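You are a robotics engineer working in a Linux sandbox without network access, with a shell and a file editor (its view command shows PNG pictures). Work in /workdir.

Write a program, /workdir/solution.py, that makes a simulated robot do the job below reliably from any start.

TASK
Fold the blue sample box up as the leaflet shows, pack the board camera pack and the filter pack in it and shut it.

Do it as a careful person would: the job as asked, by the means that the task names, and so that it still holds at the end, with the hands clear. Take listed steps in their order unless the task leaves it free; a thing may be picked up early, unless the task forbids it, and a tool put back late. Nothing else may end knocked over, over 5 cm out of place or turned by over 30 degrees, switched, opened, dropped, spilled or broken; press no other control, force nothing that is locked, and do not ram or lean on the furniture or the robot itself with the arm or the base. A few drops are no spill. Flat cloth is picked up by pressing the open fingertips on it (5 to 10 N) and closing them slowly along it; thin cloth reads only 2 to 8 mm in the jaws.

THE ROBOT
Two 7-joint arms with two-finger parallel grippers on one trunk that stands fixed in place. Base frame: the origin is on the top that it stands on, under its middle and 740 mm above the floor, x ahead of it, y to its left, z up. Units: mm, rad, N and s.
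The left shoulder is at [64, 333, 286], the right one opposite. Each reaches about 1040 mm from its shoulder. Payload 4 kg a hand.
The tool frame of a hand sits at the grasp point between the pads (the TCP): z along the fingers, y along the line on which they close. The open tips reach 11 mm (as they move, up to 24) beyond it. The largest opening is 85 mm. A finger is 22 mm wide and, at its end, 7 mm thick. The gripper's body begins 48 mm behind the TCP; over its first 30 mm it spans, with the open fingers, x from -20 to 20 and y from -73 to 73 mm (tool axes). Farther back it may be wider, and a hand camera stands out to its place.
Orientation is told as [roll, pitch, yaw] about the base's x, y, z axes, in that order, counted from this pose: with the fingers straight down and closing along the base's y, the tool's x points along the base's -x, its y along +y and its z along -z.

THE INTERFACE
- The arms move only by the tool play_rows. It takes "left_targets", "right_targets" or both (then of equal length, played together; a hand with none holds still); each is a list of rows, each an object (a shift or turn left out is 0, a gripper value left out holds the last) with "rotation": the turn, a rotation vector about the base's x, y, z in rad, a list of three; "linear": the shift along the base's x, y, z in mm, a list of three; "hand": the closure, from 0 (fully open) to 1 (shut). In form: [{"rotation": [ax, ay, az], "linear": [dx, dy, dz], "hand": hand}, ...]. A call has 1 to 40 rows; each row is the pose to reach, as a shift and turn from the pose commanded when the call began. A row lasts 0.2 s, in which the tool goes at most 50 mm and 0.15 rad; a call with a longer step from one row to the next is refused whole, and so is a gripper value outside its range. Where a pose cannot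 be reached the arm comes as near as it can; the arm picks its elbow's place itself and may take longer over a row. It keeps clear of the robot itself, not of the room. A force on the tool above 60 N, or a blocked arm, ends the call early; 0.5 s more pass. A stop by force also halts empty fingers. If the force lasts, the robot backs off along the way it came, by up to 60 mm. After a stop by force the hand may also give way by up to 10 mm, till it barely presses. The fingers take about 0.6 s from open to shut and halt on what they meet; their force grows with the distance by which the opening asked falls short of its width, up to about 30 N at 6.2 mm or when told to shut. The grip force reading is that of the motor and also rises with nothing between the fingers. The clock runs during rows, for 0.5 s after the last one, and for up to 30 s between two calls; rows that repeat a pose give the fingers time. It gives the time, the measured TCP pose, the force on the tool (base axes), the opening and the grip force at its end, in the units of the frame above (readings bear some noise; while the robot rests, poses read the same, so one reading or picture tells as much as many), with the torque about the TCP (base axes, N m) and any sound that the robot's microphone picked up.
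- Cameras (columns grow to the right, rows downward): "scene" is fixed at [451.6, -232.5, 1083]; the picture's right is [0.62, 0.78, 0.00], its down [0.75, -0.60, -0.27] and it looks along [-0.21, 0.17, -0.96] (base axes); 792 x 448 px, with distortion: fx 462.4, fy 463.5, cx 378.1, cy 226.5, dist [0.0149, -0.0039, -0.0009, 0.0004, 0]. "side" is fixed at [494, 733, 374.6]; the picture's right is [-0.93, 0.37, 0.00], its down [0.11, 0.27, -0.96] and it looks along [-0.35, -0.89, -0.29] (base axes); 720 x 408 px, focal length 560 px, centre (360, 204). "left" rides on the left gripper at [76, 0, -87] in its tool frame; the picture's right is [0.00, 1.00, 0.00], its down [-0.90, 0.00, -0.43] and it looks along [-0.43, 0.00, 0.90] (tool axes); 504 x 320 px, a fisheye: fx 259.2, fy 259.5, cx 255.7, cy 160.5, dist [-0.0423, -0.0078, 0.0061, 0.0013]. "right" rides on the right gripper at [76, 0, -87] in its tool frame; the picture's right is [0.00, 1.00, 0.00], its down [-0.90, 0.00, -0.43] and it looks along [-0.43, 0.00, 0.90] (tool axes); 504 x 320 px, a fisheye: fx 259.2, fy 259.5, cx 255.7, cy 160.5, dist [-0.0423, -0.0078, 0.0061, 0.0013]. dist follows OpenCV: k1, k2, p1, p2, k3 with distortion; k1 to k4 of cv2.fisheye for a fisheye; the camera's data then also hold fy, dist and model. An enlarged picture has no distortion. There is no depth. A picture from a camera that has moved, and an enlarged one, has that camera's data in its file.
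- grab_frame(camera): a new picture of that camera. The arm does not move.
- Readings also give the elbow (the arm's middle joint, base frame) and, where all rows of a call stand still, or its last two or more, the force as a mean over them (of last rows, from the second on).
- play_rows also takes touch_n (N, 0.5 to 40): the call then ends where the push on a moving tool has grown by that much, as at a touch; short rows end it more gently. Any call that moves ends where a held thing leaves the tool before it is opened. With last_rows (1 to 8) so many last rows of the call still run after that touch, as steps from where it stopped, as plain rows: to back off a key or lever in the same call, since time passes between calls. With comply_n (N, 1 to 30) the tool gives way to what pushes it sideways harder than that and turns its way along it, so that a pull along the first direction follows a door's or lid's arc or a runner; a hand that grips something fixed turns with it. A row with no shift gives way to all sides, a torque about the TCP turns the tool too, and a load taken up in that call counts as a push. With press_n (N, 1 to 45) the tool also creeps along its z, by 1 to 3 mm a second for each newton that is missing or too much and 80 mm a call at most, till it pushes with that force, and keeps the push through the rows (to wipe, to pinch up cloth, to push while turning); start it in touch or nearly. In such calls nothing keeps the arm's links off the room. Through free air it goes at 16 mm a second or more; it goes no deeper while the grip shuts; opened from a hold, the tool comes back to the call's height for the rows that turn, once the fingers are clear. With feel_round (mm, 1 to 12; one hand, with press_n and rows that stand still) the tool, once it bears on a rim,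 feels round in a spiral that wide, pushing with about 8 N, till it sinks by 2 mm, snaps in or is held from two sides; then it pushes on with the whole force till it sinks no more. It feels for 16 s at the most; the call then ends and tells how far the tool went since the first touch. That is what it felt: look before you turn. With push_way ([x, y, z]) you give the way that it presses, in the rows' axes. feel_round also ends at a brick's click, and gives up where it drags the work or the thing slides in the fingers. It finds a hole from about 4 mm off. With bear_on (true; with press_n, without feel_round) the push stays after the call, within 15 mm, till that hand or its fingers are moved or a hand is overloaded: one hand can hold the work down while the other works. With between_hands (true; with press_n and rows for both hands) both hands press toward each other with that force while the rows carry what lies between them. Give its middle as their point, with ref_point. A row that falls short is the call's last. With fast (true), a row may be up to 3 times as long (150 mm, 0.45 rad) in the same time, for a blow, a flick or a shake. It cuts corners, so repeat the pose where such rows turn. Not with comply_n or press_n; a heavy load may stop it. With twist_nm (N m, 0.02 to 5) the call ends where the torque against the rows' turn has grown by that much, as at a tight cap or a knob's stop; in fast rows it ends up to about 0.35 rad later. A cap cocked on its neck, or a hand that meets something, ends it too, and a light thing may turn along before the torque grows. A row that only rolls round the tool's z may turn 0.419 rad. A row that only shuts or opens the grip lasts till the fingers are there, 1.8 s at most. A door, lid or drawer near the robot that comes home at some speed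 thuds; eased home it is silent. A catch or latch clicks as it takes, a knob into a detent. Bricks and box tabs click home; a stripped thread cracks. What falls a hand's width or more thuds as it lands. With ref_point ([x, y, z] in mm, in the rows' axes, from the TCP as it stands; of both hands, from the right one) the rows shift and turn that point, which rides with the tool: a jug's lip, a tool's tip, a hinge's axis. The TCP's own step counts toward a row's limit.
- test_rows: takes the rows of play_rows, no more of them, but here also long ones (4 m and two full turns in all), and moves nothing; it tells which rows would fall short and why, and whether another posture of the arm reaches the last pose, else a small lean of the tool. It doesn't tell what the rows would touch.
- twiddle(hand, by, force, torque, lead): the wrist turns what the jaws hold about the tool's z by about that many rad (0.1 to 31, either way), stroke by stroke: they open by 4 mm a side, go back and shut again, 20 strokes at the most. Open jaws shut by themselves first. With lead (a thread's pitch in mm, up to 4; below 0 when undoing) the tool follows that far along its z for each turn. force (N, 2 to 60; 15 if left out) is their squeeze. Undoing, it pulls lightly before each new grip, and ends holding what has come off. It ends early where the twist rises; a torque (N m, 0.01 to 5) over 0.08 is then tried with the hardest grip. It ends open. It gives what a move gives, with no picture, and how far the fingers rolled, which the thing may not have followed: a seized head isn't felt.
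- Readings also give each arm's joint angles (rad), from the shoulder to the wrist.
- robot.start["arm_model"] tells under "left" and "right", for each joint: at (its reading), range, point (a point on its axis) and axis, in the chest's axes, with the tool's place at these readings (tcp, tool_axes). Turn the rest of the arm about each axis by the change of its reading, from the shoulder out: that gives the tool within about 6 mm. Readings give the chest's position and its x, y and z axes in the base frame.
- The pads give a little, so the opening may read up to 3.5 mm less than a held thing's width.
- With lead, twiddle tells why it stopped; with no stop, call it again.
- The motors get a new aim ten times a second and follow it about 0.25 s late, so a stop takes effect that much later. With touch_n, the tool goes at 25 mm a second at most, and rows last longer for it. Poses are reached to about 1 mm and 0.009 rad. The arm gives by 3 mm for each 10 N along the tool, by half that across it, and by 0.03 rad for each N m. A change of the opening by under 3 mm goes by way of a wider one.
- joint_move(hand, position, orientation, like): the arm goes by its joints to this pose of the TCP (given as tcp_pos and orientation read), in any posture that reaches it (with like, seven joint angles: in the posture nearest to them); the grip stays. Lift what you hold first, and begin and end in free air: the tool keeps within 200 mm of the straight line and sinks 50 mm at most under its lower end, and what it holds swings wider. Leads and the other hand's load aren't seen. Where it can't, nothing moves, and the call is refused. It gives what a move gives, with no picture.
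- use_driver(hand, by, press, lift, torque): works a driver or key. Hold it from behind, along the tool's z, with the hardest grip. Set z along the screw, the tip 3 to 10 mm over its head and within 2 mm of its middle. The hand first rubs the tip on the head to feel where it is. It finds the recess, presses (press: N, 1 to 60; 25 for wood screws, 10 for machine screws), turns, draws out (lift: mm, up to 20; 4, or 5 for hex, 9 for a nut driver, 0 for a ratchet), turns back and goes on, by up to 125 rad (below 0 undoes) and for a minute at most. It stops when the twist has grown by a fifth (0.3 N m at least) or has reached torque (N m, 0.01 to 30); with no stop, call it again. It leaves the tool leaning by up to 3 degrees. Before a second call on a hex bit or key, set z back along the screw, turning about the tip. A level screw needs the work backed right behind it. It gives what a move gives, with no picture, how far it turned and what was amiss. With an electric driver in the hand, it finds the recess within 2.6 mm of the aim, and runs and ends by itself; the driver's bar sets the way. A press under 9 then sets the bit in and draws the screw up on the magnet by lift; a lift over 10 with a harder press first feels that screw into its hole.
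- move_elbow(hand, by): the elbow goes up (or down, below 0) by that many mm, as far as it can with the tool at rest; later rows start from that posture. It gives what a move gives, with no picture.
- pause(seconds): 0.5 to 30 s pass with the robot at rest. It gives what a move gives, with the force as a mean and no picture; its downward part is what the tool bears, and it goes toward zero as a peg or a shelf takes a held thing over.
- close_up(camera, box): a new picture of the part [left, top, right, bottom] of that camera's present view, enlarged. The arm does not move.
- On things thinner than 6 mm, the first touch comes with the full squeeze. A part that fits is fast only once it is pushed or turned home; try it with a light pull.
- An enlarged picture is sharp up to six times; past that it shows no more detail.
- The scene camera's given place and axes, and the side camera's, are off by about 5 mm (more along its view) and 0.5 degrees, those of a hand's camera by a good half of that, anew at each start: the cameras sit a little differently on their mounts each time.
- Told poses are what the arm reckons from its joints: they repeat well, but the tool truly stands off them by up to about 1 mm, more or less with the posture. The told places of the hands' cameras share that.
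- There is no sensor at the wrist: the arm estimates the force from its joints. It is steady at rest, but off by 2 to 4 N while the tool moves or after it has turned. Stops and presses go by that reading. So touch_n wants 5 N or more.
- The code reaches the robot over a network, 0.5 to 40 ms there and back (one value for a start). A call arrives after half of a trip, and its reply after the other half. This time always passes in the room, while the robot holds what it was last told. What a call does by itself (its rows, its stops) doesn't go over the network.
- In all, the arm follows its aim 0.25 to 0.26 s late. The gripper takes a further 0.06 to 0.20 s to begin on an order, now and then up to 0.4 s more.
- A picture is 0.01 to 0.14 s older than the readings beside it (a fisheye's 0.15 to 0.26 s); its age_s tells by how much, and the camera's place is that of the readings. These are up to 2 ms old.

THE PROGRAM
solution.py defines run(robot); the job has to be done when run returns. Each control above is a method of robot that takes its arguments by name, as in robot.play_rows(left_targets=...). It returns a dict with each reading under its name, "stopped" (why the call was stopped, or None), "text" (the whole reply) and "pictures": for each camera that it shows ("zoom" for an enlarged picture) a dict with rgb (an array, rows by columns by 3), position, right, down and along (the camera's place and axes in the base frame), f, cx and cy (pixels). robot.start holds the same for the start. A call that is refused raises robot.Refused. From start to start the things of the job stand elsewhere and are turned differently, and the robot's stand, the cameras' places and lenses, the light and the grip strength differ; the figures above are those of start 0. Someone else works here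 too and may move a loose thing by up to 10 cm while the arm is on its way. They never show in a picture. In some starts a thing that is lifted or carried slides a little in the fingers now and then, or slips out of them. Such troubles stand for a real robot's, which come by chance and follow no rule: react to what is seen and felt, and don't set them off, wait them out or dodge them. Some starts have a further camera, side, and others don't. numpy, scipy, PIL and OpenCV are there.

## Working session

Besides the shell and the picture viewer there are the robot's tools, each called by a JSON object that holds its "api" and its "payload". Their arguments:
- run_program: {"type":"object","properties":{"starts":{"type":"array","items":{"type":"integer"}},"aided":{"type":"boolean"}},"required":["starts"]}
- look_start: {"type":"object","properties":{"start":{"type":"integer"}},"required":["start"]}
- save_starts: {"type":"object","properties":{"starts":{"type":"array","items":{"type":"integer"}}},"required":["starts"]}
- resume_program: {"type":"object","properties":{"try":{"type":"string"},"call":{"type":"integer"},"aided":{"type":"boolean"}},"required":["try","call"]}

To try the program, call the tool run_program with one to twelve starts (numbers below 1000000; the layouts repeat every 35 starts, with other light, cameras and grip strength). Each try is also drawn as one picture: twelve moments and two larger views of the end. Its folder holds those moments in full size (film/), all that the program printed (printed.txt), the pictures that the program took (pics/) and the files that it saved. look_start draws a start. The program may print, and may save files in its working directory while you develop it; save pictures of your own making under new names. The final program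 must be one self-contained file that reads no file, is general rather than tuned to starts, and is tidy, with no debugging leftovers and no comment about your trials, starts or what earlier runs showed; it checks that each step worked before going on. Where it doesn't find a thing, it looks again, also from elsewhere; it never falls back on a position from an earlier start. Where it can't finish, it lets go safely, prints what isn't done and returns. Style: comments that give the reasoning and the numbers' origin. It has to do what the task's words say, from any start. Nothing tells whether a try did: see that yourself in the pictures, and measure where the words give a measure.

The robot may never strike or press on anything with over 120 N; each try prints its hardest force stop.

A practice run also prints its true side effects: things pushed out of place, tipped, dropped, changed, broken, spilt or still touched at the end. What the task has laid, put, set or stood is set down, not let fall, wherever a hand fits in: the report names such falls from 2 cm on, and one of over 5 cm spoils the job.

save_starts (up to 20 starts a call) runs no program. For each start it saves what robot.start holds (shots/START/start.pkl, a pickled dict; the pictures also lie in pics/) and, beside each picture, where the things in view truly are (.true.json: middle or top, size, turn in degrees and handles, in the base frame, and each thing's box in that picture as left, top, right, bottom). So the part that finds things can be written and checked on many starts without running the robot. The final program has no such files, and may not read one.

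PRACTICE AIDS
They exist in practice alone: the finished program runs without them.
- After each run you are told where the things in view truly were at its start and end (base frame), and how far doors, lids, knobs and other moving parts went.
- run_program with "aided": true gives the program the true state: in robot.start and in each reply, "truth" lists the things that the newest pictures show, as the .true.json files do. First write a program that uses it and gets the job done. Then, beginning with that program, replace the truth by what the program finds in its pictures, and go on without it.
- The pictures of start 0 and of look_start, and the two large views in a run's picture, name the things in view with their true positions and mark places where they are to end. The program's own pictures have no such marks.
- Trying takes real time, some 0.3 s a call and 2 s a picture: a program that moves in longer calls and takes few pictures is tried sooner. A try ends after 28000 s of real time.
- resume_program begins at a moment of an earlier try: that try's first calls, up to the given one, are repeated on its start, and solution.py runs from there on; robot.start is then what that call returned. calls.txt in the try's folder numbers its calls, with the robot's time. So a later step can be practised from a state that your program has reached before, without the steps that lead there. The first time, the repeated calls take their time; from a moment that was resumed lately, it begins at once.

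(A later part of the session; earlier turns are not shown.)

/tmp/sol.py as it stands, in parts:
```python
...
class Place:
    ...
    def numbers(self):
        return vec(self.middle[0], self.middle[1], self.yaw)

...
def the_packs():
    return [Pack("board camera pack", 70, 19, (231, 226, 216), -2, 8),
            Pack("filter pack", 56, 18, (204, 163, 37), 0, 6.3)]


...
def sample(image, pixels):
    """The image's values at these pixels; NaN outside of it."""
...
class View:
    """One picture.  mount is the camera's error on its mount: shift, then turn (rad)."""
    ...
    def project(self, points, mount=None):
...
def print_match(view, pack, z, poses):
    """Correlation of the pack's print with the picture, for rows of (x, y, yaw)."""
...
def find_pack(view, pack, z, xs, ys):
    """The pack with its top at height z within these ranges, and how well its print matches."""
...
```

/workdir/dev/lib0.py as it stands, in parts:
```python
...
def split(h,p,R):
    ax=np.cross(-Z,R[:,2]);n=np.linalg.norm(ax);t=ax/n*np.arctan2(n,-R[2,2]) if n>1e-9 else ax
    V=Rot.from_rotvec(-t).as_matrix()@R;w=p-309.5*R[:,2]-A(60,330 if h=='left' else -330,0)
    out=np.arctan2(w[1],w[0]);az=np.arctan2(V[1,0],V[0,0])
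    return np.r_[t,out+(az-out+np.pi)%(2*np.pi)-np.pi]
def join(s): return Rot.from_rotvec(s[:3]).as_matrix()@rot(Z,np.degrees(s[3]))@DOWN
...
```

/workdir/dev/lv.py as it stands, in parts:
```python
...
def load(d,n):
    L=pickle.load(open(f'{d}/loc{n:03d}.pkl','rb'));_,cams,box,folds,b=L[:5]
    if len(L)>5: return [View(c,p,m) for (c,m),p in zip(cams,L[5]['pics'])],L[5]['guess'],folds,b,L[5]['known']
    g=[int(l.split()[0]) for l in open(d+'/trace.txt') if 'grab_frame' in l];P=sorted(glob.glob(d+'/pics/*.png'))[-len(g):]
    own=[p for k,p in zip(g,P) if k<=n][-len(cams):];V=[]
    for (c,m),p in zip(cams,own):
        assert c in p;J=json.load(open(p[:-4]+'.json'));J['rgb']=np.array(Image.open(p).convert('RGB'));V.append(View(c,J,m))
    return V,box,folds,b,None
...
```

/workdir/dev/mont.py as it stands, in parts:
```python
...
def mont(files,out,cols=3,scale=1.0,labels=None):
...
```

```bash
cd /workdir/dev; sed -n 1,300p src/5_fold.py
```

```text
    # ---- step 2 of the leaflet: front and back wall

    def wall_push(self, crease, flat, angles, axes, length=WALL, overlap=15):
        way = [behind(crease, flat, angle, length, overlap, axes) for angle in angles]
        return [self.on_box(vec(*tips[:2], max(tips[2], 1)), axes) for tips in way]

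    def lift_front_edge(self):
        """No finger gets under flat card, but a pad that bears on its edge lifts it by friction."""
        # Tilted by 3.5, the inner finger clears the card while the outer one is on the table.
        arms, axes = self.arms, rot(X, 3.5) @ tool(0)
        pad = rot(X, 3.5) @ vec(0, OPEN / 2, 0)     # from the outer pad to the jaws' middle
        outside = self.on_box(vec(45, -122, 8) + pad, axes, OPEN)
        arms.move("left", shifted(outside, 70 * Z), outside)
        arms.touch("left", -18 * Z, "the table")
        if outside[0][2] - arms.here("left")[0][2] > 9.4:
            # The outer finger hangs past the table's edge, and the inner one has met the card.
            arms.shift("left", 3 * Z)
        if not arms.shift("left", self.box.axes @ (12 * Y), touch_n=6, speed=10):
            return                      # the edge stands off the table already
        # The edge is 7 away.  The pad gives 0.55 for each N and needs 12 N or more to hold it.
        early = max(0, 6 - self.box.local(arms.here("left")[0])[1] + self.box.local(outside[0])[1])
        arms.shift("left", self.box.axes @ ((early + 8 + min(self.retries, 2)) * Y))
        edge = self.box.local(arms.here("left")[0]) + tip_length(OPEN) * axes[:, 2] - pad
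        crease = vec(45, 0, 0) + FRONT_CREASE
        arms.move("left", *[self.on_box(crease + rot(X, -angle) @ (edge - crease) + pad, axes, OPEN)
                            for angle in (11, 22, 33, 45)], speed=150)
        arms.shift("left", self.box.axes @ vec(0, -30, 0))

    def raise_front(self):
        """The right hand holds the floor down; the left ends up holding the front wall."""
        arms, axes, crease = self.arms, tool(0), vec(62, 0, 0) + FRONT_CREASE
        self.hover("left")
        holder = tool(180, -12, -10)
        self.pin("right", (-32, 28, 5), holder, 42, self.on_box(vec(-50, 15, 90), holder))
        self.measure("left")
        self.folds["front"] = 10
        self.lift_front_edge()
        arms.move("left", self.on_box(vec(62, -128, 50), axes), self.on_box(vec(62, -128, 1), axes))
        arms.move("left", *self.wall_push(crease, -Y, range(5, 131, 9), axes), speed=90)
        arms.wait(3)
        top = crease + vec(0, -4, 85)
        arms.move("left", *self.wall_push(crease, -Y, range(120, 59, -15), axes),
                  self.on_box(top - 36 * Y, axes), self.on_box(top, axes, 60))
        arms.move("left", (*self.on_box(crease + 35 * Z, axes)[:2], 60))
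        self.grasp_wall("left", Y)
        self.folds["front"] = 88

    def swung(self, angle, radius=2 * HALF_DEPTH):
        """The left hand on the front wall, with the floor swung up about the back crease."""
        crease = BACK_CREASE + 62 * X + rot(X, -angle) @ (-radius * Y)
        lean = rot(X, -min(angle, 20))  # more would bring the wrist to the mast
        return self.on_box(crease + lean @ (35 * Z), lean @ tool(0))

    def crease_back(self):
        """Crease the back wall by swinging the floor up while the lid's side is held down."""
        arms, axes = self.arms, tool(180, 0, 8)
        self.hold(1, Place(262, 0, 90), self.raise_front)
        self.folds["back"] = 10
        # Held by the back wall at first, so that the lid's own crease stays whole and stiff.
        self.pin("right", (-70, 105, 3), axes, 15, self.on_box(vec(-70, 105, 70), axes))
        arms.move("left", *[self.swung(angle) for angle in range(5, 86, 5)], speed=80)
        arms.move("left", *[self.swung(angle) for angle in range(80, 49, -5)], speed=120)
        axes = tool(180)
        arms.shift("right", 30 * Z)
        arms.move("right", self.on_box(vec(-110, 110, 90), axes))
        # Past upright there is no room there, and the hand holds the lid's wing instead.
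        self.box = Place(300, 25, 90)
        arms.move_both({"left": [self.swung(50)], "right": [self.on_box(vec(-105, 150, 70), axes)]},
                       speed=80)
        self.pin("right", (-100, 178, 3), axes, 15, self.on_box(vec(-100, 178, 50), axes))
        arms.move("left", *[self.swung(angle, 107.5) for angle in range(56, 123, 6)], speed=80)
        arms.wait(5)
        arms.move("left", *[self.swung(angle) for angle in range(116, 73, -6)], speed=120)
        arms.move("right", self.on_box(vec(-108, 182, 60), axes),
                  *[self.on_box(tips, tool(195, 0, -12)) for tips in ((-125, 165, 140), (-235, -20, 150))])
        # As the floor comes down the lid rises, and its end, 220 from the crease, has to
        # pass in front of the mast's foot (60 from its axis, 117 high).
        way = []
        for angle in (74, *range(70, -1, -5)):
            self.box = Place(np.interp(angle, (0, 10, 20, 30, 40), (250, 285, 312, 330, 342)), 0, 90)
            way.append(self.swung(angle))
        arms.move("left", *way, speed=100)
        self.carry("left", WALL_PLACE)
        self.folds["back"] = 60
        self.check_folds("right", 35, "the back wall", "back")

    def stand_front_wall(self):
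        """The swing has opened the front crease.  A tilt of the hand sets it to over 50 again."""
        arms, crease = self.arms, vec(62, 0, 0) + FRONT_CREASE

        def push(angles):
            """The wrist keeps back from a leaflet at first, and from the mast at the end."""
            return [self.wall_push(FRONT_CREASE + 30 * X, -Y, [angle],
                                   tool(0, 0, np.interp(angle, (50, 120), (8, -6))))[0]
                    for angle in angles]

        held = arms.here("left")
        arms.move("left", *[turned(held, self.box.world(crease), rot(self.box.axes @ X, -angle))
                            for angle in (8, 16, 24)])
        arms.wait(4)
        self.let_go("left", OPEN, 50)
        start = push([36])[0]
        arms.move("left", shifted(start, 70 * Z), shifted(start, 60 * Z), start)
        arms.move("left", *push(range(50, 131, 10)), speed=120)
        arms.move("left", *push(range(134, 159, 4)), speed=40)
        arms.wait(6)
        way = push(range(140, 69, -10))
        arms.move("left", *way, shifted(way[-1], 70 * Z), speed=120)
        self.folds["front"] = 87

    def stand_back_wall(self):
        """Push the lid over by its wing, then follow it down to the wall and press that."""
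        arms, passing = self.arms, tool(-22, -10)

        def push(angles, x=97, length=154, overlap=20):
            """Close to the robot the hand is turned, or the last joint would meet its stop."""
            return [self.wall_push(BACK_CREASE + x * X, Y, [angle],
                                   tool(np.interp(angle, (80, 110), (-22, 0)), 0, 8), length, overlap)[0]
                    for angle in angles]

        arms.move("left", self.on_box(vec(125, -40, 150), passing), self.on_box(vec(125, 165, 150), passing),
                  shifted(push([46])[0], self.box.axes @ vec(12, 4, 20)))
        arms.move("left", *push(range(46, 119, 6)), *push([122], 55, 150), *push([125], 30, WALL + 4, 15),
                  speed=100)
        arms.move("left", *push(range(130, 159, 4), 30, WALL + 4, 15), speed=40)
        arms.wait(6)
        arms.move("left", *push([140, 125], 30, WALL + 4, 15), *push([122], 55, 150),
                  *push([110, 95, 78]), speed=120)
        arms.move("left", self.on_box(vec(130, 100, 160), passing), self.on_box(vec(140, -40, 170), passing))
        self.folds["back"] = 86

    def stand_walls(self):
        """The right hand holds its side flap down while the left folds both walls to 150."""
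        axes = side_tool(-1, 0, 10, -22)
        self.hold(1, WALL_PLACE, self.raise_front)
        self.pin("right", (-195, 0, 5), axes, 30, self.on_box(vec(-195, 0, 90), axes))
        self.stand_front_wall()
        self.stand_back_wall()
        # The side flaps have bent the ears back a little.
        self.folds.update({(ear, side): -10 for ear in EARS.values() for side in HAND})
        self.check_folds("left", 72, "the front or back wall", "front", "back")

    # ---- step 3: the ears

    def grasp_front(self, side):
        """Leaning outward, the hand leaves the middle and the other side free."""
        hand = HAND[side]
        grip = (*self.on_box(vec(side * 46, -HALF_DEPTH, 35), side_tool(side, 0, 20))[:2], 45)
        self.arms.move(hand, backed(grip, 80), backed(grip, 42))
        self.arms.reach_in(hand, grip, "the front wall")
        self.grasp_wall(hand, Y)

    def fold_ear(self, side, end):
        """end is 1 for the back wall's ear and -1 for the front wall's."""
        arms, hand = self.arms, HAND[side]

        def push(angle, shift=(0, 0, 0)):
            radius, z, *leaning = interpolate(EAR_PUSH[end], angle)
            axes = side_tool(side, *leaning)
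            along = vec(side * cos(angle), -end * sin(angle), 0)
            normal = vec(side * sin(angle), end * cos(angle), 0)
            # A finger that leans over the ear meets its top edge, not its face.
            over = max(0, normal @ axes[:, 2]) / -axes[2, 2] * (np.interp(radius, (36, 48), (56, 46)) - z)
            tips = vec(side * EAR_CREASE, end * HALF_DEPTH, z) + radius * along
            return self.on_box(tips + (finger_offset(normal, axes) + over) * normal + shift, axes)

        if end > 0:
            arms.move(hand, push(-16, (side * 60, -60, 90)), push(-16, (side * 30, 12, 0)),
                      push(-16, (0, 12, 0)))
        else:
            arms.move(hand, push(-16, (0, -8, 70)), push(-16, (0, -8, 0)))
        arms.move(hand, *[push(angle) for angle in np.linspace(-16, 150, 17)], speed=80)
        arms.wait(6)
        way = [push(angle) for angle in np.linspace(135, 70, 6)]
        arms.move(hand, *way, backed(way[-1], 80), speed=120)
        self.folds[EARS[end], side] = 88

    def nudge_back_wall(self, side):
        """Folding the ears leaves the back wall leaning back; a push on the wing rights it."""
        def straddle(y, x=115, z=131):
            return self.on_box(vec(side * x, y, z), side_tool(side, 0), OPEN)

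        hand = HAND[side]
        self.arms.move(hand, straddle(-40, 130, 170), straddle(70, 125, 165), straddle(70))
        # The back finger, 42 behind the middle, takes the lid to 99.
        self.arms.move(hand, straddle(-8), speed=80)
        self.arms.wait(1)
        self.arms.move(hand, straddle(40), straddle(40, 125, 170), straddle(-40, 130, 180), speed=120)

    def fold_ears(self, side):
        view = self.hold(-side, WORK_PLACE, lambda: self.grasp_front(-side))
        for end, ear in EARS.items():
            if not self.retries or self.fold_seen(view, (ear, side)) < 68:
                self.fold_ear(side, end)
        self.nudge_back_wall(side)
        self.check_folds(HAND[side], 68, "an ear", *[(ear, side) for ear in EARS.values()])

    # ---- steps 4 and 5: the side walls

    def crease_side(self, hand, side):
        """Tip the box onto its side flap, which afterwards stands off the table."""
        held, pivot = self.arms.here(hand), self.box.world(side * HALF_LENGTH * X)
        way = [turned(held, pivot, rot(self.box.axes @ Y, side * angle)) for angle in range(0, 46, 5)]
        self.arms.move(hand, *way[1:], speed=100)
        self.arms.wait(4)
        self.arms.move(hand, *way[-2::-1], speed=100)
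        self.folds["outer", side] = 20

    def inner_finger(self, side, x, z, opening=50):
        """Jaws that stand across a side wall, with the back of the inner finger at x."""
        tips = vec(side * (x + 7 + opening / 2), -4, z)
        return self.on_box(tips, side_tool(side, -90, 0, -14), opening)

    def bend_side(self, side):
        """The inner finger raises the flap and bends it over the ears."""
        arms, hand, finger = self.arms, HAND[side], partial(self.inner_finger, side)
        arms.move(hand, finger(235, 130), finger(235, 10))
        # The flap is 131 long; the finger meets its end 15 above its tip.
        arms.move(hand, *[finger(89.5 + 131 * cos(angle), max(8, 131 * sin(angle) - 15))
                          for angle in range(10, 91, 10)], speed=120)
        # The rim is too narrow to be bent by itself, so it has to turn square while the inner
        # wall's crease is still whole: a push close to the two creases favours the outer one.
        radii = (52, 52, 50, 44, 36, 30, 28, 28, 28)
        arms.move(hand, *[finger(88 - radius * sin(angle) + HALF_CARD * cos(angle),
                                 63 + radius * cos(angle) + HALF_CARD * sin(angle))
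                          for angle, radius in zip(range(10, 91, 10), radii)], speed=60)
        arms.move(hand, finger(60, 56.5), speed=15)
        arms.wait(2)

    def catch_side(self, side):
        """A flap that has sprung back stands half open: the outer finger raises it."""
        def outer_finger(x, z, lean, opening=OPEN):
            tips = vec(side * x, -4, z) + rot(Y, side * lean) @ (-side * opening / 2 * X)
            return self.on_box(tips, side_tool(side, -90, lean, -14), opening)

        arms, hand = self.arms, HAND[side]
        arms.move(hand, *[outer_finger(144, z, 15) for z in (150, 110, 28)])
        arms.move(hand, *[outer_finger(91 + 60 * cos(angle), 52 * sin(angle), 5 + angle / 4.5)
                          for angle in (45, 60, 75, 90)],
                  *[outer_finger(90, 52, 25, opening) for opening in (75, 65, 55)], speed=80)

    def roll_side(self, side):
        """Down over the inner wall's free edge, and the jaws narrow till both walls lie together."""
        arms, hand, finger = self.arms, HAND[side], partial(self.inner_finger, side)

        def pinch(z):
            """The two walls and the ear between them are 9.5 thick; asking for 7 gives about 8 N."""
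            return *finger(72.5, z, 11)[:2], 7

        arms.move(hand, finger(34, 54), finger(34, 33), speed=60)
        # The tabs scrape over the floor on their last way, so the pads rise again as they shut.
        arms.move(hand, *[finger(84 - opening, z, opening) for opening, z in (
            (43, 27), (36, 20), (29, 13), (22, 14), (16, 15.5))], speed=30)
        for z in (17, 19, 21, 23):
            arms.move(hand, *[pinch(z)] * 4)
            if arms.opening(hand) < 11.5:
                break
        # Only now do the tabs stand over their slots, and the pads can draw them down.
        arms.move(hand, pinch(z - 8), speed=15)
        arms.set_jaws(hand, 24)

    def seat_side(self, side):
        """A press of 30 N (12 deep) on the rim sends the tabs home; in 4 s the creases settle square."""
        arms, hand, axes = self.arms, HAND[side], side_tool(side, -90, 0, -14)

        def over_rim(height, opening=0):
            """The leaning fingertips' lower corner is 11 from their middle."""
            return *self.on_box(vec(side * 84.5, 0, RIM + height + 11 * sin(14)), axes)[:2], opening

        arms.move(hand, over_rim(14, None), over_rim(14, None))
        arms.move(hand, over_rim(8))
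        arms.move(hand, over_rim(-12), speed=15)
        arms.wait(4)
        arms.move(hand, over_rim(25))

    def grasp_side(self, side, y=-8, lean=14):
        hand = HAND[side]
        grip = (*self.on_box(vec(side * 84.75, y, 33), side_tool(side, -90, 0, -lean))[:2], 30)
        self.arms.move(hand, backed(grip, 60), backed(grip, 42))
        self.arms.reach_in(hand, grip, "a side wall")
        self.grasp_wall(hand, X)

    def fold_side(self, side):
        """The other hand holds the front wall or, once that is made, its own side wall."""
        hand, clicks = HAND[side], self.clicks_before.setdefault(side, self.arms.clicks)
        self.hold(-side, WORK_PLACE, lambda: self.grasp_front(-1) if side > 0 else self.grasp_side(1))
        self.rest(hand)
        if ("inner", side) in self.folds:
            self.catch_side(side)
        else:
            self.crease_side(HAND[-side], side)
            self.bend_side(side)
        self.folds.update({("outer", side): 45, ("rim", side): 40, ("inner", side): 57})
        self.roll_side(side)
        self.seat_side(side)
        # Two clicks at once may sound as one, so after a second go one will do.
        if self.arms.clicks < clicks + (1 if self.retries else 2):
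            raise Trouble("the tabs of a side wall did not click home")
        self.folds.update({(name, side): 90 for name in ("outer", "rim", "inner")}, front=90)
```

```bash
cd /workdir/dev; sed -n 301,590p src/5_fold.py
```

```text
    # ---- packing
    # The jaws close along the box, and their links, 61 to either side, must stay inside its
    # rims at 80.  So the first pack is laid in at 12 and pushed on to 42, where the lid's wing
    # still passes it.  A tilt of 12 takes the second out to 32, a finger's room from the first.

    def is_packed(self, pack, views):
        """Close to the front wall, a pack shows only from straight above."""
        x, y = self.box.middle[:2]
        floor = 2 * HALF_CARD, (x - 70, x + 70), (y - 90, y + 90)
        seen = self.spot(pack, views, *floor)
        if not seen:
            self.rest("right")
            self.arms.move("left", (vec(x + 15, y, 260), tool(0), OPEN))
            seen = self.spot(pack, self.look("left", "scene"), *floor)
            self.hover("left")
        return seen and all(abs(self.box.local(pack.place.middle)[:2]) < (62, 32))

    def beside_box(self, pack):
        return self.box.world(vec(np.sign(self.box.local(pack.place.middle)[0]) * 190, 5, 0))[:2]

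    def fetch(self, pack):
        """Take the pack by its long sides.  Returns the hand and which way round it has it."""
        for _ in range(3):
            plan = self.plan_pick(pack, [self.beside_box(pack)], [(0, 20), (2, 20)])
            if plan:
                hand, quarter = plan[:2]
                self.pick(hand, pack, quarter, 20)
                return hand, quarter
            self.put_aside(pack)
        raise Trouble(f"no hand can bring the {pack.name} to the box")

    def lay_in(self, pack, x, tilt):
        """Carry the pack low to the box, over its side wall and down onto its floor."""
        arms, (hand, quarter) = self.arms, self.fetch(pack)

        def holding(middle, z):
            place = Place(*middle[:2], self.box.yaw - 90 - 90 * quarter)
            return *self.pack_grip(pack, place, quarter, 20, z)[:2], None

        beside = Place(*self.beside_box(pack), self.box.yaw - 90 - 90 * quarter)
        arms.move(hand, *self.carrying_way(hand, pack, beside, quarter, 20), speed=150)
        if arms.is_swung_round(hand):
            raise Trouble(f"the {hand} arm would meet a joint's stop over the box")
        lifted = holding(beside.middle, RIM + 12)
        lower_edge = self.box.world(vec(x + np.sign(tilt) * pack.WIDTH / 2, 0, HALF_CARD))
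        down = turned(holding(self.box.world(vec(x, 5, 0)), HALF_CARD), lower_edge,
                      rot(self.box.axes @ Y, tilt))
        try:
            arms.move(hand, lifted, shifted(down, (RIM + 10) * Z), speed=150)
            # A pack that has slid in the fingers stands sooner; higher up it has met a wall.
            if arms.move(hand, down, touch_n=10) and arms.here(hand)[0][2] - down[0][2] > 22:
                raise Trouble(f"the {pack.name} met the box")
        except Trouble:
            if hand in arms.holds:      # back over the wall, to where it can be set down
                arms.shift(hand, (lifted[0][2] - arms.here(hand)[0][2]) * Z)
                arms.move(hand, lifted, holding(beside.middle, LOW))
            raise
        arms.set_jaws(hand, arms.opening(hand) + 6)
        arms.move(hand, backed(arms.here(hand), 110))

    def slide(self, pack, side, inner, outer):
        """Shut fingers bring a pack's outer edge to 66: out by a push, in by pressing on its top."""
        arms, hand, axes = self.arms, HAND[side], side_tool(side, -90, 0, -20)
        y = np.clip(self.box.local(pack.place.middle)[1], -10, 10)

        def finger(x, z):
            """Beyond 32 from the middle, the links would meet a rim."""
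            return self.on_box(vec(side * np.clip(x, -32, 32), y, z), axes)

        self.rest(HAND[-side])
        if outer < 66:
            # At the height of the pack's top, a finger is 12 thick.
            start, end = finger(inner - 17, 11), inner + 66 - outer - 12
            arms.move(hand, backed(start, 110), backed(start, 25))
            arms.reach_in(hand, start, "the " + pack.name)
            arms.move(hand, finger(end, 11), finger(end, 11), finger(end - 5, 11), speed=40)
        else:
            start = finger((inner + outer) / 2, pack.height + 15)
            arms.move(hand, backed(start, 90), start)
            arms.touch(hand, -18 * Z, "the " + pack.name)
            arms.shift(hand, self.box.axes @ (side * (66 - outer) * X), speed=20,
                       press_n=6, push_way=[0, 0, -1])
        arms.move(hand, backed(arms.here(hand), 110))

    def settle(self, pack, least):
        """See that the pack's outer edge lies between least and 71.  Returns its side of the box."""
        for _ in range(3):
            if not self.is_packed(pack, self.measure(*SHOULDER)):
                raise Trouble(f"the {pack.name} is not in the box")
            x, turn = self.box.local(pack.place.middle)[0], pack.place.yaw - self.box.yaw
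            half = (pack.length * abs(cos(turn)) + pack.WIDTH * abs(sin(turn))) / 2
            side = 1 if x > 0 else -1
            if least <= abs(x) + half <= 71:
                return side
            self.slide(pack, side, abs(x) - half, abs(x) + half)
        raise Trouble(f"the {pack.name} did not slide into its place")

    def pack_in(self, pack):
        for hand in list(self.arms.holds):
            self.let_go(hand)
        views, taken = self.measure(*SHOULDER), self.side_taken
        if not (self.retries and self.is_packed(pack, views)):
            self.seek(pack, views)
            self.lay_in(pack, -32 * taken if taken else 12, 12 * taken)
        self.side_taken = self.settle(pack, 0 if taken else 60)

    # ---- step 6: wings and tuck

    def fold_wing(self, side):
        """A whole crease is stiffer than the lid's hold, so the jaws break it; a push does the rest."""
        arms, hand = self.arms, HAND[side]

        def grip(angle, up=0, opening=None):
            turn = rot(Z, -side * angle)
            tips = vec(side * WING_CREASE, 56, 118 + up) + turn @ (side * 38 * X)
            return *self.on_box(tips, turn @ side_tool(side, 0))[:2], opening

        def push(angle, shift=(0, 0, 0)):
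            radius, z, *leaning = interpolate(WING_PUSH, angle)
            axes = side_tool(side, *leaning)
            # The back wall has 4 degrees of play either way, and the push takes it up.
            lid = rot(X, np.interp(angle, (70, 110), (1, -7)))
            along = lid @ vec(side * cos(angle), -sin(angle), 0)
            normal = lid @ vec(side * sin(angle), cos(angle), 0)
            tips = BACK_CREASE + side * WING_CREASE * X + lid @ ((WALL + z) * Z) + radius * along
            return self.on_box(tips + finger_offset(normal, axes) * normal + shift, axes)

        view = self.hold(-side, Place(265, -side * 40, 90), lambda: self.grasp_side(-side, -25, 18))
        if not self.retries or self.fold_seen(view, ("wing", side)) < 20:
            arms.move(hand, grip(0, 120, 45), grip(0))
            arms.grasp(hand, 1.5, 6, "a wing")
            arms.move(hand, *[grip(angle) for angle in (*range(10, 101, 10), 100, 100, 100, 100)])
            arms.move(hand, *[grip(angle) for angle in range(90, 49, -10)])
            self.let_go(hand, distance=60)
        arms.move(hand, push(20, (side * 15, 0, 60)), push(20))
        arms.move(hand, *[push(angle) for angle in np.linspace(30, 158, 14)], speed=70)
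        arms.wait(6)
        way = [push(angle) for angle in np.linspace(143, 70, 6)]
        arms.move(hand, *way, backed(way[-1], 60), speed=120)
        self.folds["wing", side] = 92
        self.check_folds(hand, 78, "a wing", ("wing", side))

    def crease_tuck(self):
        """The jaws break the tuck's crease; tilting farther would take the wrist too far out."""
        arms = self.arms

        def grip(angle, reach=24, opening=None):
            turn = rot(X, angle - 4)
            tips = tuck_crease(94, 86) - 50 * X + turn @ (reach * Z)
            return *self.on_box(tips, turn @ tool(180))[:2], opening

        self.hold(1, Place(250, 40, 90), lambda: self.grasp_side(1, -25, 18))
        arms.move("right", self.on_box(vec(-170, 0, 260), tool(180), 60), grip(0, 85), grip(0))
        arms.grasp("right", 1.5, 6, "the tuck")
        arms.move("right", *[grip(angle) for angle in range(8, 65, 8)])
        arms.wait(4)
        arms.move("right", *[grip(angle) for angle in (56, 48, 40)])
        self.let_go("right", distance=65)
        self.folds["tuck"] = 36
        self.carry("left", Place(265, 40, 90))

    # ---- step 7: shutting the lid

    def press_rim(self, side):
        """Two fingertips on the rim's outer half hold the box and leave the wing room to enter."""
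        hand, axes = HAND[side], side_tool(side, 0, 21)
        seat = self.on_box(vec(side * 93, -18, RIM + 8), axes, 44)
        self.arms.move(hand, self.on_box(vec(side * 135, -60, 130), side_tool(side, -45, 10, -10), 44),
                       shifted(seat, self.box.axes @ vec(side * 30, 0, 50)), seat)
        self.arms.touch(hand, -18 * Z, "the rim")
        self.arms.press(hand, 17, self.box.axes @ vec(-side * .19, 0, -1))

    def steer_tuck(self):
        """The open jaws sit astride the corner of lid and tuck and steer the tuck in."""
        arms, x, upright, jaws = self.arms, -35 * X, tool(180), 39

        def on_tuck(tuck):
            """Short of square it is the outer edge of the finger's end, 7 thick, that bears."""
            edge = 7 * (tuck < 90)
            pad = tuck_crease(89) + rot(X, tuck) @ vec(0, HALF_CARD, 41 + edge) + edge * Y
            return self.on_box(pad + x + jaws / 2 * Y, upright, jaws)

        def on_corner(rise, tuck, lean, opening=jaws, depth=None):
            tips, axes = astride(rise, tuck, lean, opening, depth)
            return self.on_box(tips + x, axes, opening)

        if "lid" not in self.folds:
            # The front finger folds the tuck down while the lid is still upright and stiff.  It
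            # must not slide toward the tuck's end, or its friction would pull the lid along.
            start = shifted(on_tuck(35), self.box.axes @ (42 * Y))
            arms.move("right", shifted(on_tuck(35), 55 * Z), shifted(start, 40 * Z), start)
            arms.move("right", *[on_tuck(tuck) for tuck in np.linspace(35, 118, 10)], speed=50)
            arms.wait(3)
            self.folds.update(lid=45, tuck=60)
            states = np.linspace((86, 118, 0), (42, 118, 16), 10)
        else:
            # The lid has sprung half open again: the back finger takes it, then the jaws narrow.
            way = [on_corner(rise, 55, lean, OPEN, depth)
                   for rise, lean, depth in np.linspace((80, 0, 20), (44, -10, 9), 5)]
            arms.move("right", shifted(way[0], 75 * Z), way[0])
            arms.move("right", *way[1:], *[on_corner(44, 55, -10, opening, 9)
                                           for opening in np.linspace(80, jaws, 9)], speed=50)
            states = np.linspace((44, 62, -9), (42, 118, 16), 8)
        # Folded by 118, the tuck's end passes inside the front wall.
        states = np.vstack([states, np.linspace((38, 118, 20), (23, 112, 30), 4)])
        arms.move("right", *[on_corner(*state) for state in states], speed=40)

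    def press_lid(self):
        """The back finger takes the lid home.  Returns the height at which it came to rest."""
        arms = self.arms

        def on_lid(rise, lean=0):
            tips = tuck_crease(rise, 90) + rot(X, -rise) @ vec(-35, 28, HALF_CARD)
            return self.on_box(tips + rot(X, lean) @ (-22 * Y), rot(X, lean) @ tool(180), 44)

        arms.move("right", on_lid(22, 15), on_lid(20), speed=40)
        arms.move("right", *[on_lid(rise) for rise in (14, 8, 3, -3)], touch_n=14)
        arms.wait(5)
        height = arms.pose("right")[0][2] - tip_length(44)
        arms.shift("right", 60 * Z)
        return height

    def shut_lid(self):
        if "left" in self.arms.holds:
            self.let_go("left", distance=60)
        else:
            self.measure(*SHOULDER)
        self.press_rim(1)
        self.measure("right")
        self.steer_tuck()
        if self.press_lid() > RIM + 1:
            raise Trouble("the lid met something on its way down")
        self.let_go("left")
        self.folds.update(lid=89, tuck=89)
        views = self.measure(*SHOULDER)
        self.folds["lid"] = min(lid_angle(views, self.box), 89)
        if self.folds["lid"] < 85:
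            raise Trouble("the lid did not stay shut")
        self.rest(*SHOULDER)

    # ---- the whole job

    def raise_flat_front(self):
        self.square_up()
        self.raise_front()

    def steps(self):
        """What is to be done, in the leaflet's order: (words, method, arguments)."""
        camera_pack, filter_pack = self.packs
        return [("finding the blank and the packs", self.survey, ()),
                ("making room for the folding", self.clear_table, ()),
                ("raising the front wall", self.raise_flat_front, ()),
                ("creasing the back wall", self.crease_back, ()),
                ("standing both walls up", self.stand_walls, ()),
                ("folding in the first two ears", self.fold_ears, (-1,)),
                ("folding in the other two ears", self.fold_ears, (1,)),
                ("rolling in the first side wall", self.fold_side, (1,)),
                ("rolling in the other side wall", self.fold_side, (-1,)),
                ("packing the board camera pack", self.pack_in, (camera_pack,)),
                ("packing the filter pack", self.pack_in, (filter_pack,)),
                ("folding the lid's first wing", self.fold_wing, (1,)),
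                ("folding its other wing", self.fold_wing, (-1,)),
                ("creasing its tuck", self.crease_tuck, ()),
                ("shutting the lid", self.shut_lid, ())]

    def see_through(self, method, arguments):
        """Every step can begin anew from free hands and a fresh look.  Returns whether it worked."""
        for self.retries in range(5):
            try:
                method(*arguments)
                return True
            except (Trouble, self.robot.Refused) as trouble:
                print("Setback:", trouble)
                self.back_off()
        return False


def run(robot):
    job = Job(robot)
    steps = job.steps()
    for number, (_, method, arguments) in enumerate(steps):
        if not job.see_through(method, arguments):
            print("Not done:", "; ".join(words for words, _, _ in steps[number:]))
            return
    print("The box is folded, packed and shut.")
```

```bash
cd /workdir/dev; sed -n 250,270p ../runs/056_start3/calls.txt | cut -c1-150; ls ../runs/056_start3/pics | grep png | awk -F_ '$1>=280 && $1<=305' | tr '\n' ' '; cat mont.py | head -30; cat lv.py
```

```text
250 524.7 s move_elbow
251 525.0 s grab_frame
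252 525.0 s grab_frame
253 528.4 s play_rows
254 529.2 s move_elbow
255 531.3 s play_rows
256 532.8 s play_rows
257 534.5 s play_rows
258 535.8 s play_rows
259 538.2 s play_rows
260 539.0 s move_elbow
261 539.4 s grab_frame
262 539.4 s grab_frame
263 541.9 s play_rows
264 543.7 s move_elbow
265 545.2 s play_rows
266 545.5 s grab_frame
267 545.5 s grab_frame
268 547.9 s play_rows
269 549.8 s play_rows
270 550.6 s move_elbow
291_left.png 292_right.png 301_left.png 302_right.png import cv2,numpy as np,sys
def mont(files,out,cols=3,scale=1.0,labels=None):
    ims=[cv2.imread(f) if isinstance(f,str) else f for f in files]
    ims=[cv2.resize(i,None,fx=scale,fy=scale,interpolation=cv2.INTER_AREA if scale<1 else cv2.INTER_CUBIC) for i in ims]
    h=max(i.shape[0] for i in ims);w=max(i.shape[1] for i in ims)
    rows=(len(ims)+cols-1)//cols
    M=np.zeros((rows*h,cols*w,3),np.uint8)
    for k,i in enumerate(ims):
        i=i.copy()
        if labels: cv2.putText(i,str(labels[k]),(5,20),0,0.6,(0,0,255),2)
        M[k//cols*h:k//cols*h+i.shape[0],k%cols*w:k%cols*w+i.shape[1]]=i
    cv2.imwrite(out,M)
# lv.py run [n,n..] : redo the locates of a run and draw them
import sys,glob,pickle,json,os
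src=''.join(open(f).read() for f in sorted(glob.glob('/workdir/dev/src/*.py')));exec(src)
from PIL import Image
np.set_printoptions(precision=1,suppress=True,linewidth=200)
def load(d,n):
    L=pickle.load(open(f'{d}/loc{n:03d}.pkl','rb'));_,cams,box,folds,b=L[:5]
    if len(L)>5: return [View(c,p,m) for (c,m),p in zip(cams,L[5]['pics'])],L[5]['guess'],folds,b,L[5]['known']
    g=[int(l.split()[0]) for l in open(d+'/trace.txt') if 'grab_frame' in l];P=sorted(glob.glob(d+'/pics/*.png'))[-len(g):]
    own=[p for k,p in zip(g,P) if k<=n][-len(cams):];V=[]
    for (c,m),p in zip(cams,own):
        assert c in p;J=json.load(open(p[:-4]+'.json'));J['rgb']=np.array(Image.open(p).convert('RGB'));V.append(View(c,J,m))
    return V,box,folds,b,None
def draw(v,place,folds,k=3):
    im=cv2.resize(np.uint8(np.clip(v.rgb*1.3,0,255)),None,fx=k,fy=k,interpolation=cv2.INTER_CUBIC)
    p,n,_=silhouette(v,place,folds);px=v.project(place.world(p))
    for q in px: cv2.circle(im,tuple(np.int32((q+.5)*k)),1,(255,0,0),-1)
    for q in find_edges(v,place,folds,4)[2]: cv2.circle(im,tuple(np.int32((q+.5)*k)),1,(0,255,0),-1)
    c=np.int32(np.clip(v.project(place.world(vec(0,20,30))),(110,80),(np.array(v.rgb.shape[1::-1])-(110,80)))*k)
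    return im[c[1]-80*k:c[1]+80*k,c[0]-110*k:c[0]+110*k]
if __name__=='__main__':
    d=glob.glob(f'/workdir/runs/{sys.argv[1]}*')[0];ims=[]
    N=eval(sys.argv[2]) if len(sys.argv)>2 else sorted(int(f[-7:-4]) for f in glob.glob(d+'/loc*.pkl'))
    for n in N:
        V,box,folds,b,known=load(d,n);T=Place(*b['centre'][:2],b['yaw'])
        g=search_box(V,folds,Place(*box),15,0 if known else 5);pl,f,_=fit_box(V,folds,g,known and (Place(*known[0]),known[1]))
        print(n,[v.camera for v in V],'guess',g.numbers()-T.numbers(),'err',pl.numbers()-T.numbers(),round(f))
        ims+=[draw(v,T,folds) for v in V]
    ims=ims[:9]
    while len(ims)%3: ims.append(ims[0]*0)
    Image.fromarray(np.vstack([np.hstack(ims[i:i+3]) for i in range(0,len(ims),3)])).save('/workdir/dev/a.png')
```

```bash
cd /workdir/dev; ls ../runs/056_start3/pics | grep png | awk -F_ '$1>=280 && $1<=345' | tr '\n' ' '; python3 - <<'E'
from mont import mont
import glob
P=sorted(glob.glob('/workdir/runs/056_start3/pics/*.png'))
P=[p for p in P if 301<=int(p.split('/')[-1][:3])<=330][:6]
mont(P,'a.png',3,0.8,[p.split('/')[-1] for p in P])
E
```

```text
291_left.png 292_right.png 301_left.png 302_right.png 306_left.png 307_scene.png 312_left.png 313_right.png 316_left.png 317_scene.png 321_scene.png 322_left.png 323_right.png 325_left.png 326_right.png 327_scene.png 329_left.png 330_right.png 331_scene.png 333_left.png 334_right.png 335_scene.png 340_left.png 341_right.png 344_left.png 345_scene.png 
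```

View /workdir/dev/a.png

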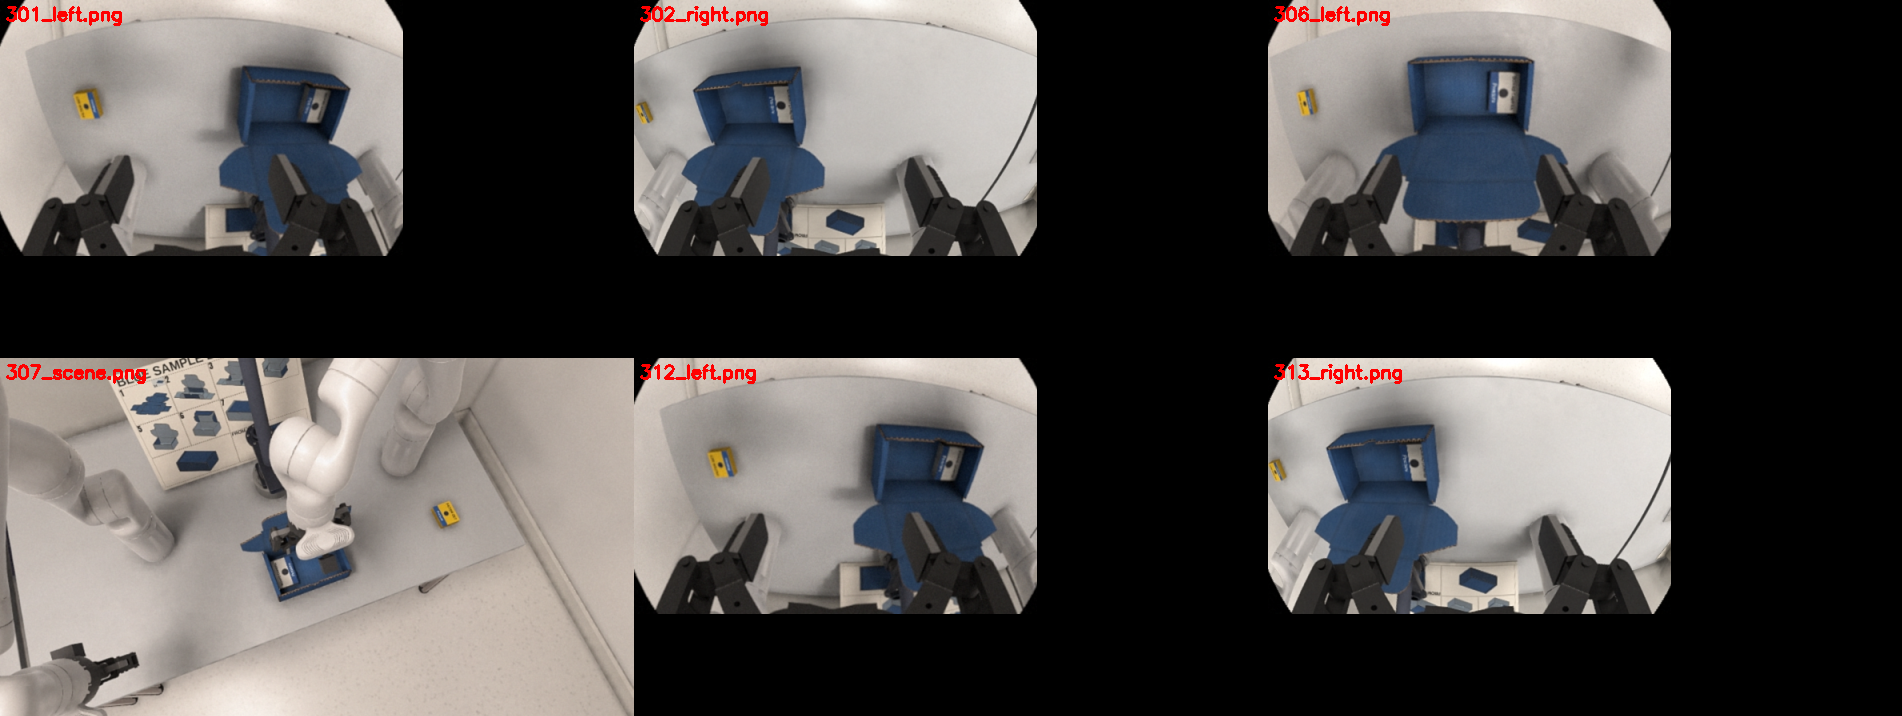

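```bash
cd /workdir/dev; cat dbg.py; cat > pm.py <<'E'
import sys,glob,json,os
src=''.join(open(f).read() for f in sorted(glob.glob('/workdir/dev/src/*.py')));exec(src)
from PIL import Image
np.set_printoptions(precision=1,suppress=True,linewidth=200)
def lv(p):
    J=json.load(open(p[:-4]+'.json'));J['rgb']=np.array(Image.open(p).convert('RGB'));return View(p.split('_')[-1][:-4],J,np.zeros(6))
if __name__=='__main__':
    P=the_packs()
    for n in (291,292,301,302,306,307,321):
        p=glob.glob(f'/workdir/runs/056_start3/pics/{n}_*.png')[0];v=lv(p)
        for k in P:
            pl,m=find_pack(v,k,3+k.height,(180,320),(-90,90));print(p[-14:],k.name[:6],round(m,2),pl and pl.numbers())
E
python3 pm.py
```

```text
# ======================= development hooks =======================
import pickle,traceback,glob
np.set_printoptions(precision=1,suppress=True,linewidth=200)
SHN={'front wall':'F','back wall':'B','right front ear':'rfe','left front ear':'lfe','right back ear':'rbe','left back ear':'lbe','right outer wall':'ro','right wall top':'rt','right inner wall':'ri','left outer wall':'lo','left wall top':'lt','left inner wall':'li','lid':'L','right lid wing':'rw','left lid wing':'lw','tuck flap':'T'}
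def fm(v,n=0): return '('+' '.join(f'{x:.{n}f}' for x in v)+')'
class Proxy:
    def __init__(s,r): s._r=r;s.n=0;s.start=r.start;s.Refused=r.Refused;s.last=r.start;s.fmax=0;s.log=open('trace.txt','w');s.jl=open('joints.txt','w');s.where=''
    def __getattr__(s,k):
        def f(**kw):
            o=getattr(s._r,k)(**kw);s.n+=1;s.last={**s.last,**o}
            ex=[l for l in o['text'].split('\n') if any(w in l for w in('out of reach','stopped','heard')) and 'as much as was asked' not in l and k!='move_elbow']
            if ex: print(f'   [{s.n}] >>',' | '.join(ex)[:230])
            st=[x.name+':'+str(x.lineno) for x in traceback.extract_stack()[:-1] if x.name not in('f','g','play','move','move_both','run','<module>','<listcomp>')][-3:]
            s.log.write(f"{s.n} {k} {'/'.join(st)} {s.state(True)}\n");s.log.flush()
            s.jl.write(f"{s.n} {st[-1].split(':')[0] if st else ''}/{st[0].split(':')[0] if st else ''} "+' '.join(h[0].upper()+fm(np.degrees(s.last[h+'_joint angles']))+'e'+fm(s.last[h+'_elbow']) for h in('left','right'))+'\n');s.jl.flush()
            return o
        return f
    def truth(s): return {t['name'].replace('blue sample box ',''):t for t in s.last.get('truth',[])}
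    def state(s,hands=False):
        T=s.truth();b=T.get('blue sample box');o=s.last;t=f"t={o['time_s']:.0f} "
        if hands:
            for h in('left','right'): t+=f"{h[0].upper()}{fm(o[h+'_tcp_pos'])} F{fm(o[h+'_ft_force'])} o{o[h+'_opening']:.0f} "
        if b: t+=f"box{fm(b['centre'])}{b['yaw']:.0f},{b['tilt']:.0f} "
        if 'leaflet' in T and hands: t+=f"leaf{T['leaflet']['centre'][0]:.0f} "
        return t+' '.join(f"{v}={T[k]['now']:.0f}" for k,v in SHN.items() if k in T and abs(T[k]['now'])>=1)
def hook(name,after):
    old=getattr(Job,name)
    def g(self,*a,**k):
        r=old(self,*a,**k);after(self,r,*a,**k);return r
    setattr(Job,name,g)
_fit=fit_box;FIRM=[0]
def fit_box(*a,**k):
    r=_fit(*a,**k);FIRM[0]=r[1];return r
def _loc(j,r,views,calibrate=False):
    p=j.robot;b=p.truth().get('blue sample box');e=fm(j.box.numbers()-vec(*b['centre'][:2],b['yaw']),1) if b else ''
    pickle.dump((p.n,[(v.camera,v.mount) for v in views],j.box.numbers(),j.folds,b),open(f'loc{p.n:03d}.pkl','wb'))
    print(f'  [{p.n}] locate {r} {fm(j.box.numbers(),1)} err{e} f{FIRM[0]:.0f}')
hook('locate',_loc)
def _spot(j,r,pack,*a):
    t=j.robot.truth().get(pack.name)
    print(f'  [{j.robot.n}] spot {pack.name[:6]} {r}',fm(pack.place.numbers()) if r else '',(fm(t['centre']),t['yaw']) if t else '')
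hook('spot',_spot)
hook('press_lid',lambda j,r:print(f'  press_lid {r:.1f}',j.robot.state()))
hook('steer_tuck',lambda j,r:print(f'  steered',j.robot.state()))
hook('fold_seen',lambda j,r,v,name:print(f'  seen {name} {r}'))
hook('is_packed',lambda j,r,k,v:print(f'  packed {r}',fm(j.box.local(k.place.middle)[:2],1),round(wrap(k.place.yaw-j.box.yaw))) if r else 0)
_bo=Job.back_off
def _back(j):
    import sys
    print(f'  [{j.robot.n}] at',[x.name+':'+str(x.lineno) for x in traceback.extract_tb(sys.exc_info()[2])][1:],j.robot.state(True));_bo(j)
Job.back_off=_back
def run(robot):
    p=Proxy(robot);job=Job(p);steps=job.steps();names=[s[1].__name__+''.join(str(a) if isinstance(a,int) else a.name[0] for a in s[2]) for s in steps];i0=0;t0=time.time()
    if RESUME:
        d=glob.glob(f'/workdir/runs/{RESUME[0]}*')[0];i0=names.index(RESUME[1])
        S=pickle.load(open(glob.glob(d+f'/**/st_{RESUME[1]}.pkl',recursive=True)[0],'rb'))
        p.n=S['n'];job.box=S['box'] is not None and Place(*S['box']);job.folds=S['folds'];job.mounts=S['mounts'];job.leaflet_ahead=S['la']
        for k,q in zip(job.packs,S['packs']): k.place=None if q is None else Place(*q)
        job.arms.aim,job.arms.holds,job.arms.pressing=S['aim'],S['holds'],S['pressing'];job.__dict__.update(S.get('more',{}))
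    for nm,st in list(zip(names,steps))[i0:]:
        pickle.dump(dict(n=p.n,box=job.box.numbers() if job.box else None,folds=job.folds,mounts=job.mounts,la=job.leaflet_ahead,packs=[k.place.numbers() if k.place else None for k in job.packs],aim=job.arms.aim,holds=job.arms.holds,pressing=job.arms.pressing,more=dict(walls_held=job.walls_held,table=job.table,side_taken=job.side_taken)),open(f'st_{nm}.pkl','wb'))
        if nm==STOP: break
        print(f'[{p.n}] == {nm} real{time.time()-t0:.0f} {p.state()}')
        try:
            if not job.see_through(*st[1:]): print('GAVE UP');break
        except Exception as e:
            print('FAILED',repr(e),[x.name+':'+str(x.lineno) for x in traceback.extract_tb(e.__traceback__)]);break
    job.look('scene');print(f'[{p.n}] END real{time.time()-t0:.0f}',p.state(True));print(' '*3000)
s/291_left.png board  0.88 [ 250.3  -26.8 -179.3]
s/291_left.png filter 0 None
/292_right.png board  0.88 [ 247.5  -32.1 -178.9]
/292_right.png filter 0 None
s/301_left.png board  0.71 [250.1 -49.3 178.4]
s/301_left.png filter 0 None
/302_right.png board  0.72 [247.2 -55.1 178.6]
/302_right.png filter 0 None
s/306_left.png board  0.65 [302.1  99.4 -46.6]
s/306_left.png filter 0 None
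/307_scene.png board  0.64 [ 203.1  -73.5 -125.1]
/307_scene.png filter 0 None
/321_scene.png board  0.65 [ 203.   -73.4 -125.3]
/321_scene.png filter 0 None
```

```bash
cd /workdir/dev; cat > pm2.py <<'E'
from pm import *
k=the_packs()[0];ims=[]
for n in (291,301,302,306,307,321):
    p=glob.glob(f'/workdir/runs/056_start3/pics/{n}_*.png')[0];v=lv(p)
    x,y=np.meshgrid(np.arange(180,320,.5),np.arange(-100,40,.5))
    ims.append(np.uint8(np.clip(np.nan_to_num(sample(v.rgb,v.project(np.stack([x,y,x*0+22],-1))))*1.3,0,255)))
    G=np.array([(a,b,179.) for a in np.arange(235,256.) for b in np.arange(-66,-20.)]);m=print_match(v,k,22,G);print(n,G[m.argmax()],m.max())
Image.fromarray(np.hstack(ims)).save('a.png')
E
python3 pm2.py
```

```text
291 [250. -27. 179.] 0.8691745
301 [250. -49. 179.] 0.7103334
302 [247. -55. 179.] 0.7223763
306 [249. -51. 179.] 0.6410227
307 [244. -52. 179.] 0.6396118
321 [244. -52. 179.] 0.63804847
```

View /workdir/dev/a.png

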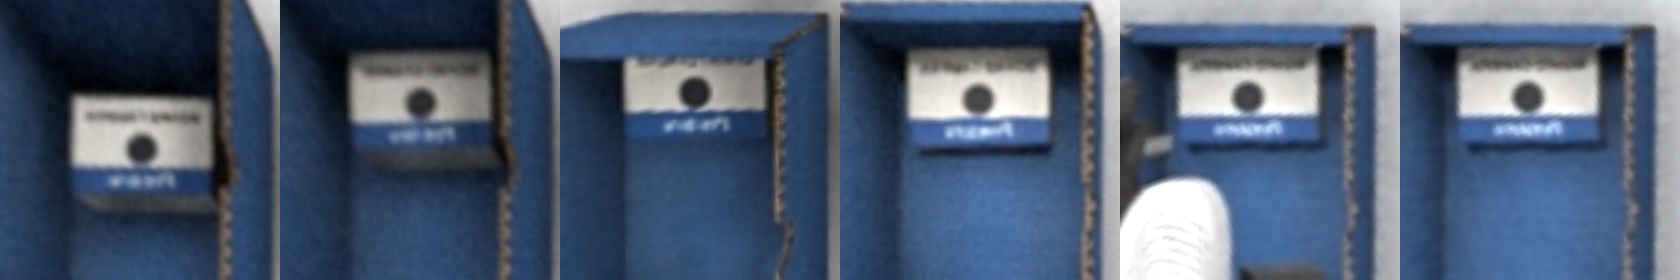

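```bash
cd /workdir/dev; ls ../shots | wc -l; ls ../shots/3 ../shots/3/pics; python3 -c "
import json;print(str(json.load(open('/workdir/shots/3/pics/000_scene.true.json')))[:600])"; grep -h "spot" ../runs/056_start6/printed.txt
```

```text
35
../shots/3:
pics
start.pkl

../shots/3/pics:
000_left.json
000_left.png
000_left.true.json
000_right.json
000_right.png
000_right.true.json
000_scene.json
000_scene.png
000_scene.true.json
000_side.json
000_side.png
000_side.true.json
{'time_s': 0.0, 'things': [{'name': 'blue sample box', 'centre': [255.0, -78.0, 2.0], 'size': [176.0, 108.0, 3.0], 'yaw': 108.0, 'tilt': 0, 'foot_top_z': [0.0, 3.0], 'box': [293, 231, 401, 331]}, {'name': 'board camera pack', 'centre': [253.0, -407.0, 10.0], 'size': [70.0, 48.0, 19.0], 'yaw': -130.0, 'tilt': 0, 'foot_top_z': [0.0, 19.0], 'box': [154, 319, 202, 358]}, {'name': 'blue sample box inside', 'top': [251.0, -79.0, 3.0], 'size': [132.0, 81.0], 'yaw': 108.0}, {'name': 'filter pack', 'centre': [290.0, 231.0, 9.0], 'size': [56.0, 48.0, 18.0], 'yaw': -64.0, 'tilt': 0, 'foot_top_z': [0.0, 1
  [10] spot board  True (170 -229 -21) ('(175 -230 10)', -21.0)
  [10] spot filter True (210 314 -22) ('(216 314 9)', -22.0)
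  [14] spot board  True (166 -227 -21) ('(175 -230 10)', -21.0)
  [27] spot board  True (250 -371 0) ('(254 -372 10)', 0.0)
  [29] spot filter True (210 317 -22) ('(216 314 9)', -22.0)
  [42] spot filter True (246 373 -1) ('(252 372 9)', 0.0)
  [253] spot board  True (253 -371 0) ('(254 -372 10)', 0.0)
  [257] spot board  True (254 -371 0) ('(254 -372 10)', 0.0)
  [270] spot board  False  ('(240 -181 10)', 5.0)
  [274] spot board  False  ('(240 -181 10)', 5.0)
  [275] spot board  True (240 -180 5) ('(240 -181 10)', 5.0)
  [277] spot board  True (240 -180 5) ('(240 -181 10)', 5.0)
  [288] spot board  True (243 12 0) ('(244 12 13)', 0.0)
  [296] spot board  True (243 42 3) ('(243 42 13)', 3.0)
  [298] spot filter True (253 373 -1) ('(252 372 9)', 0.0)
  [301] spot filter True (251 372 -1) ('(252 372 9)', 0.0)
  [312] spot filter True (243 -29 0) ('(243 -29 12)', 0.0)
```

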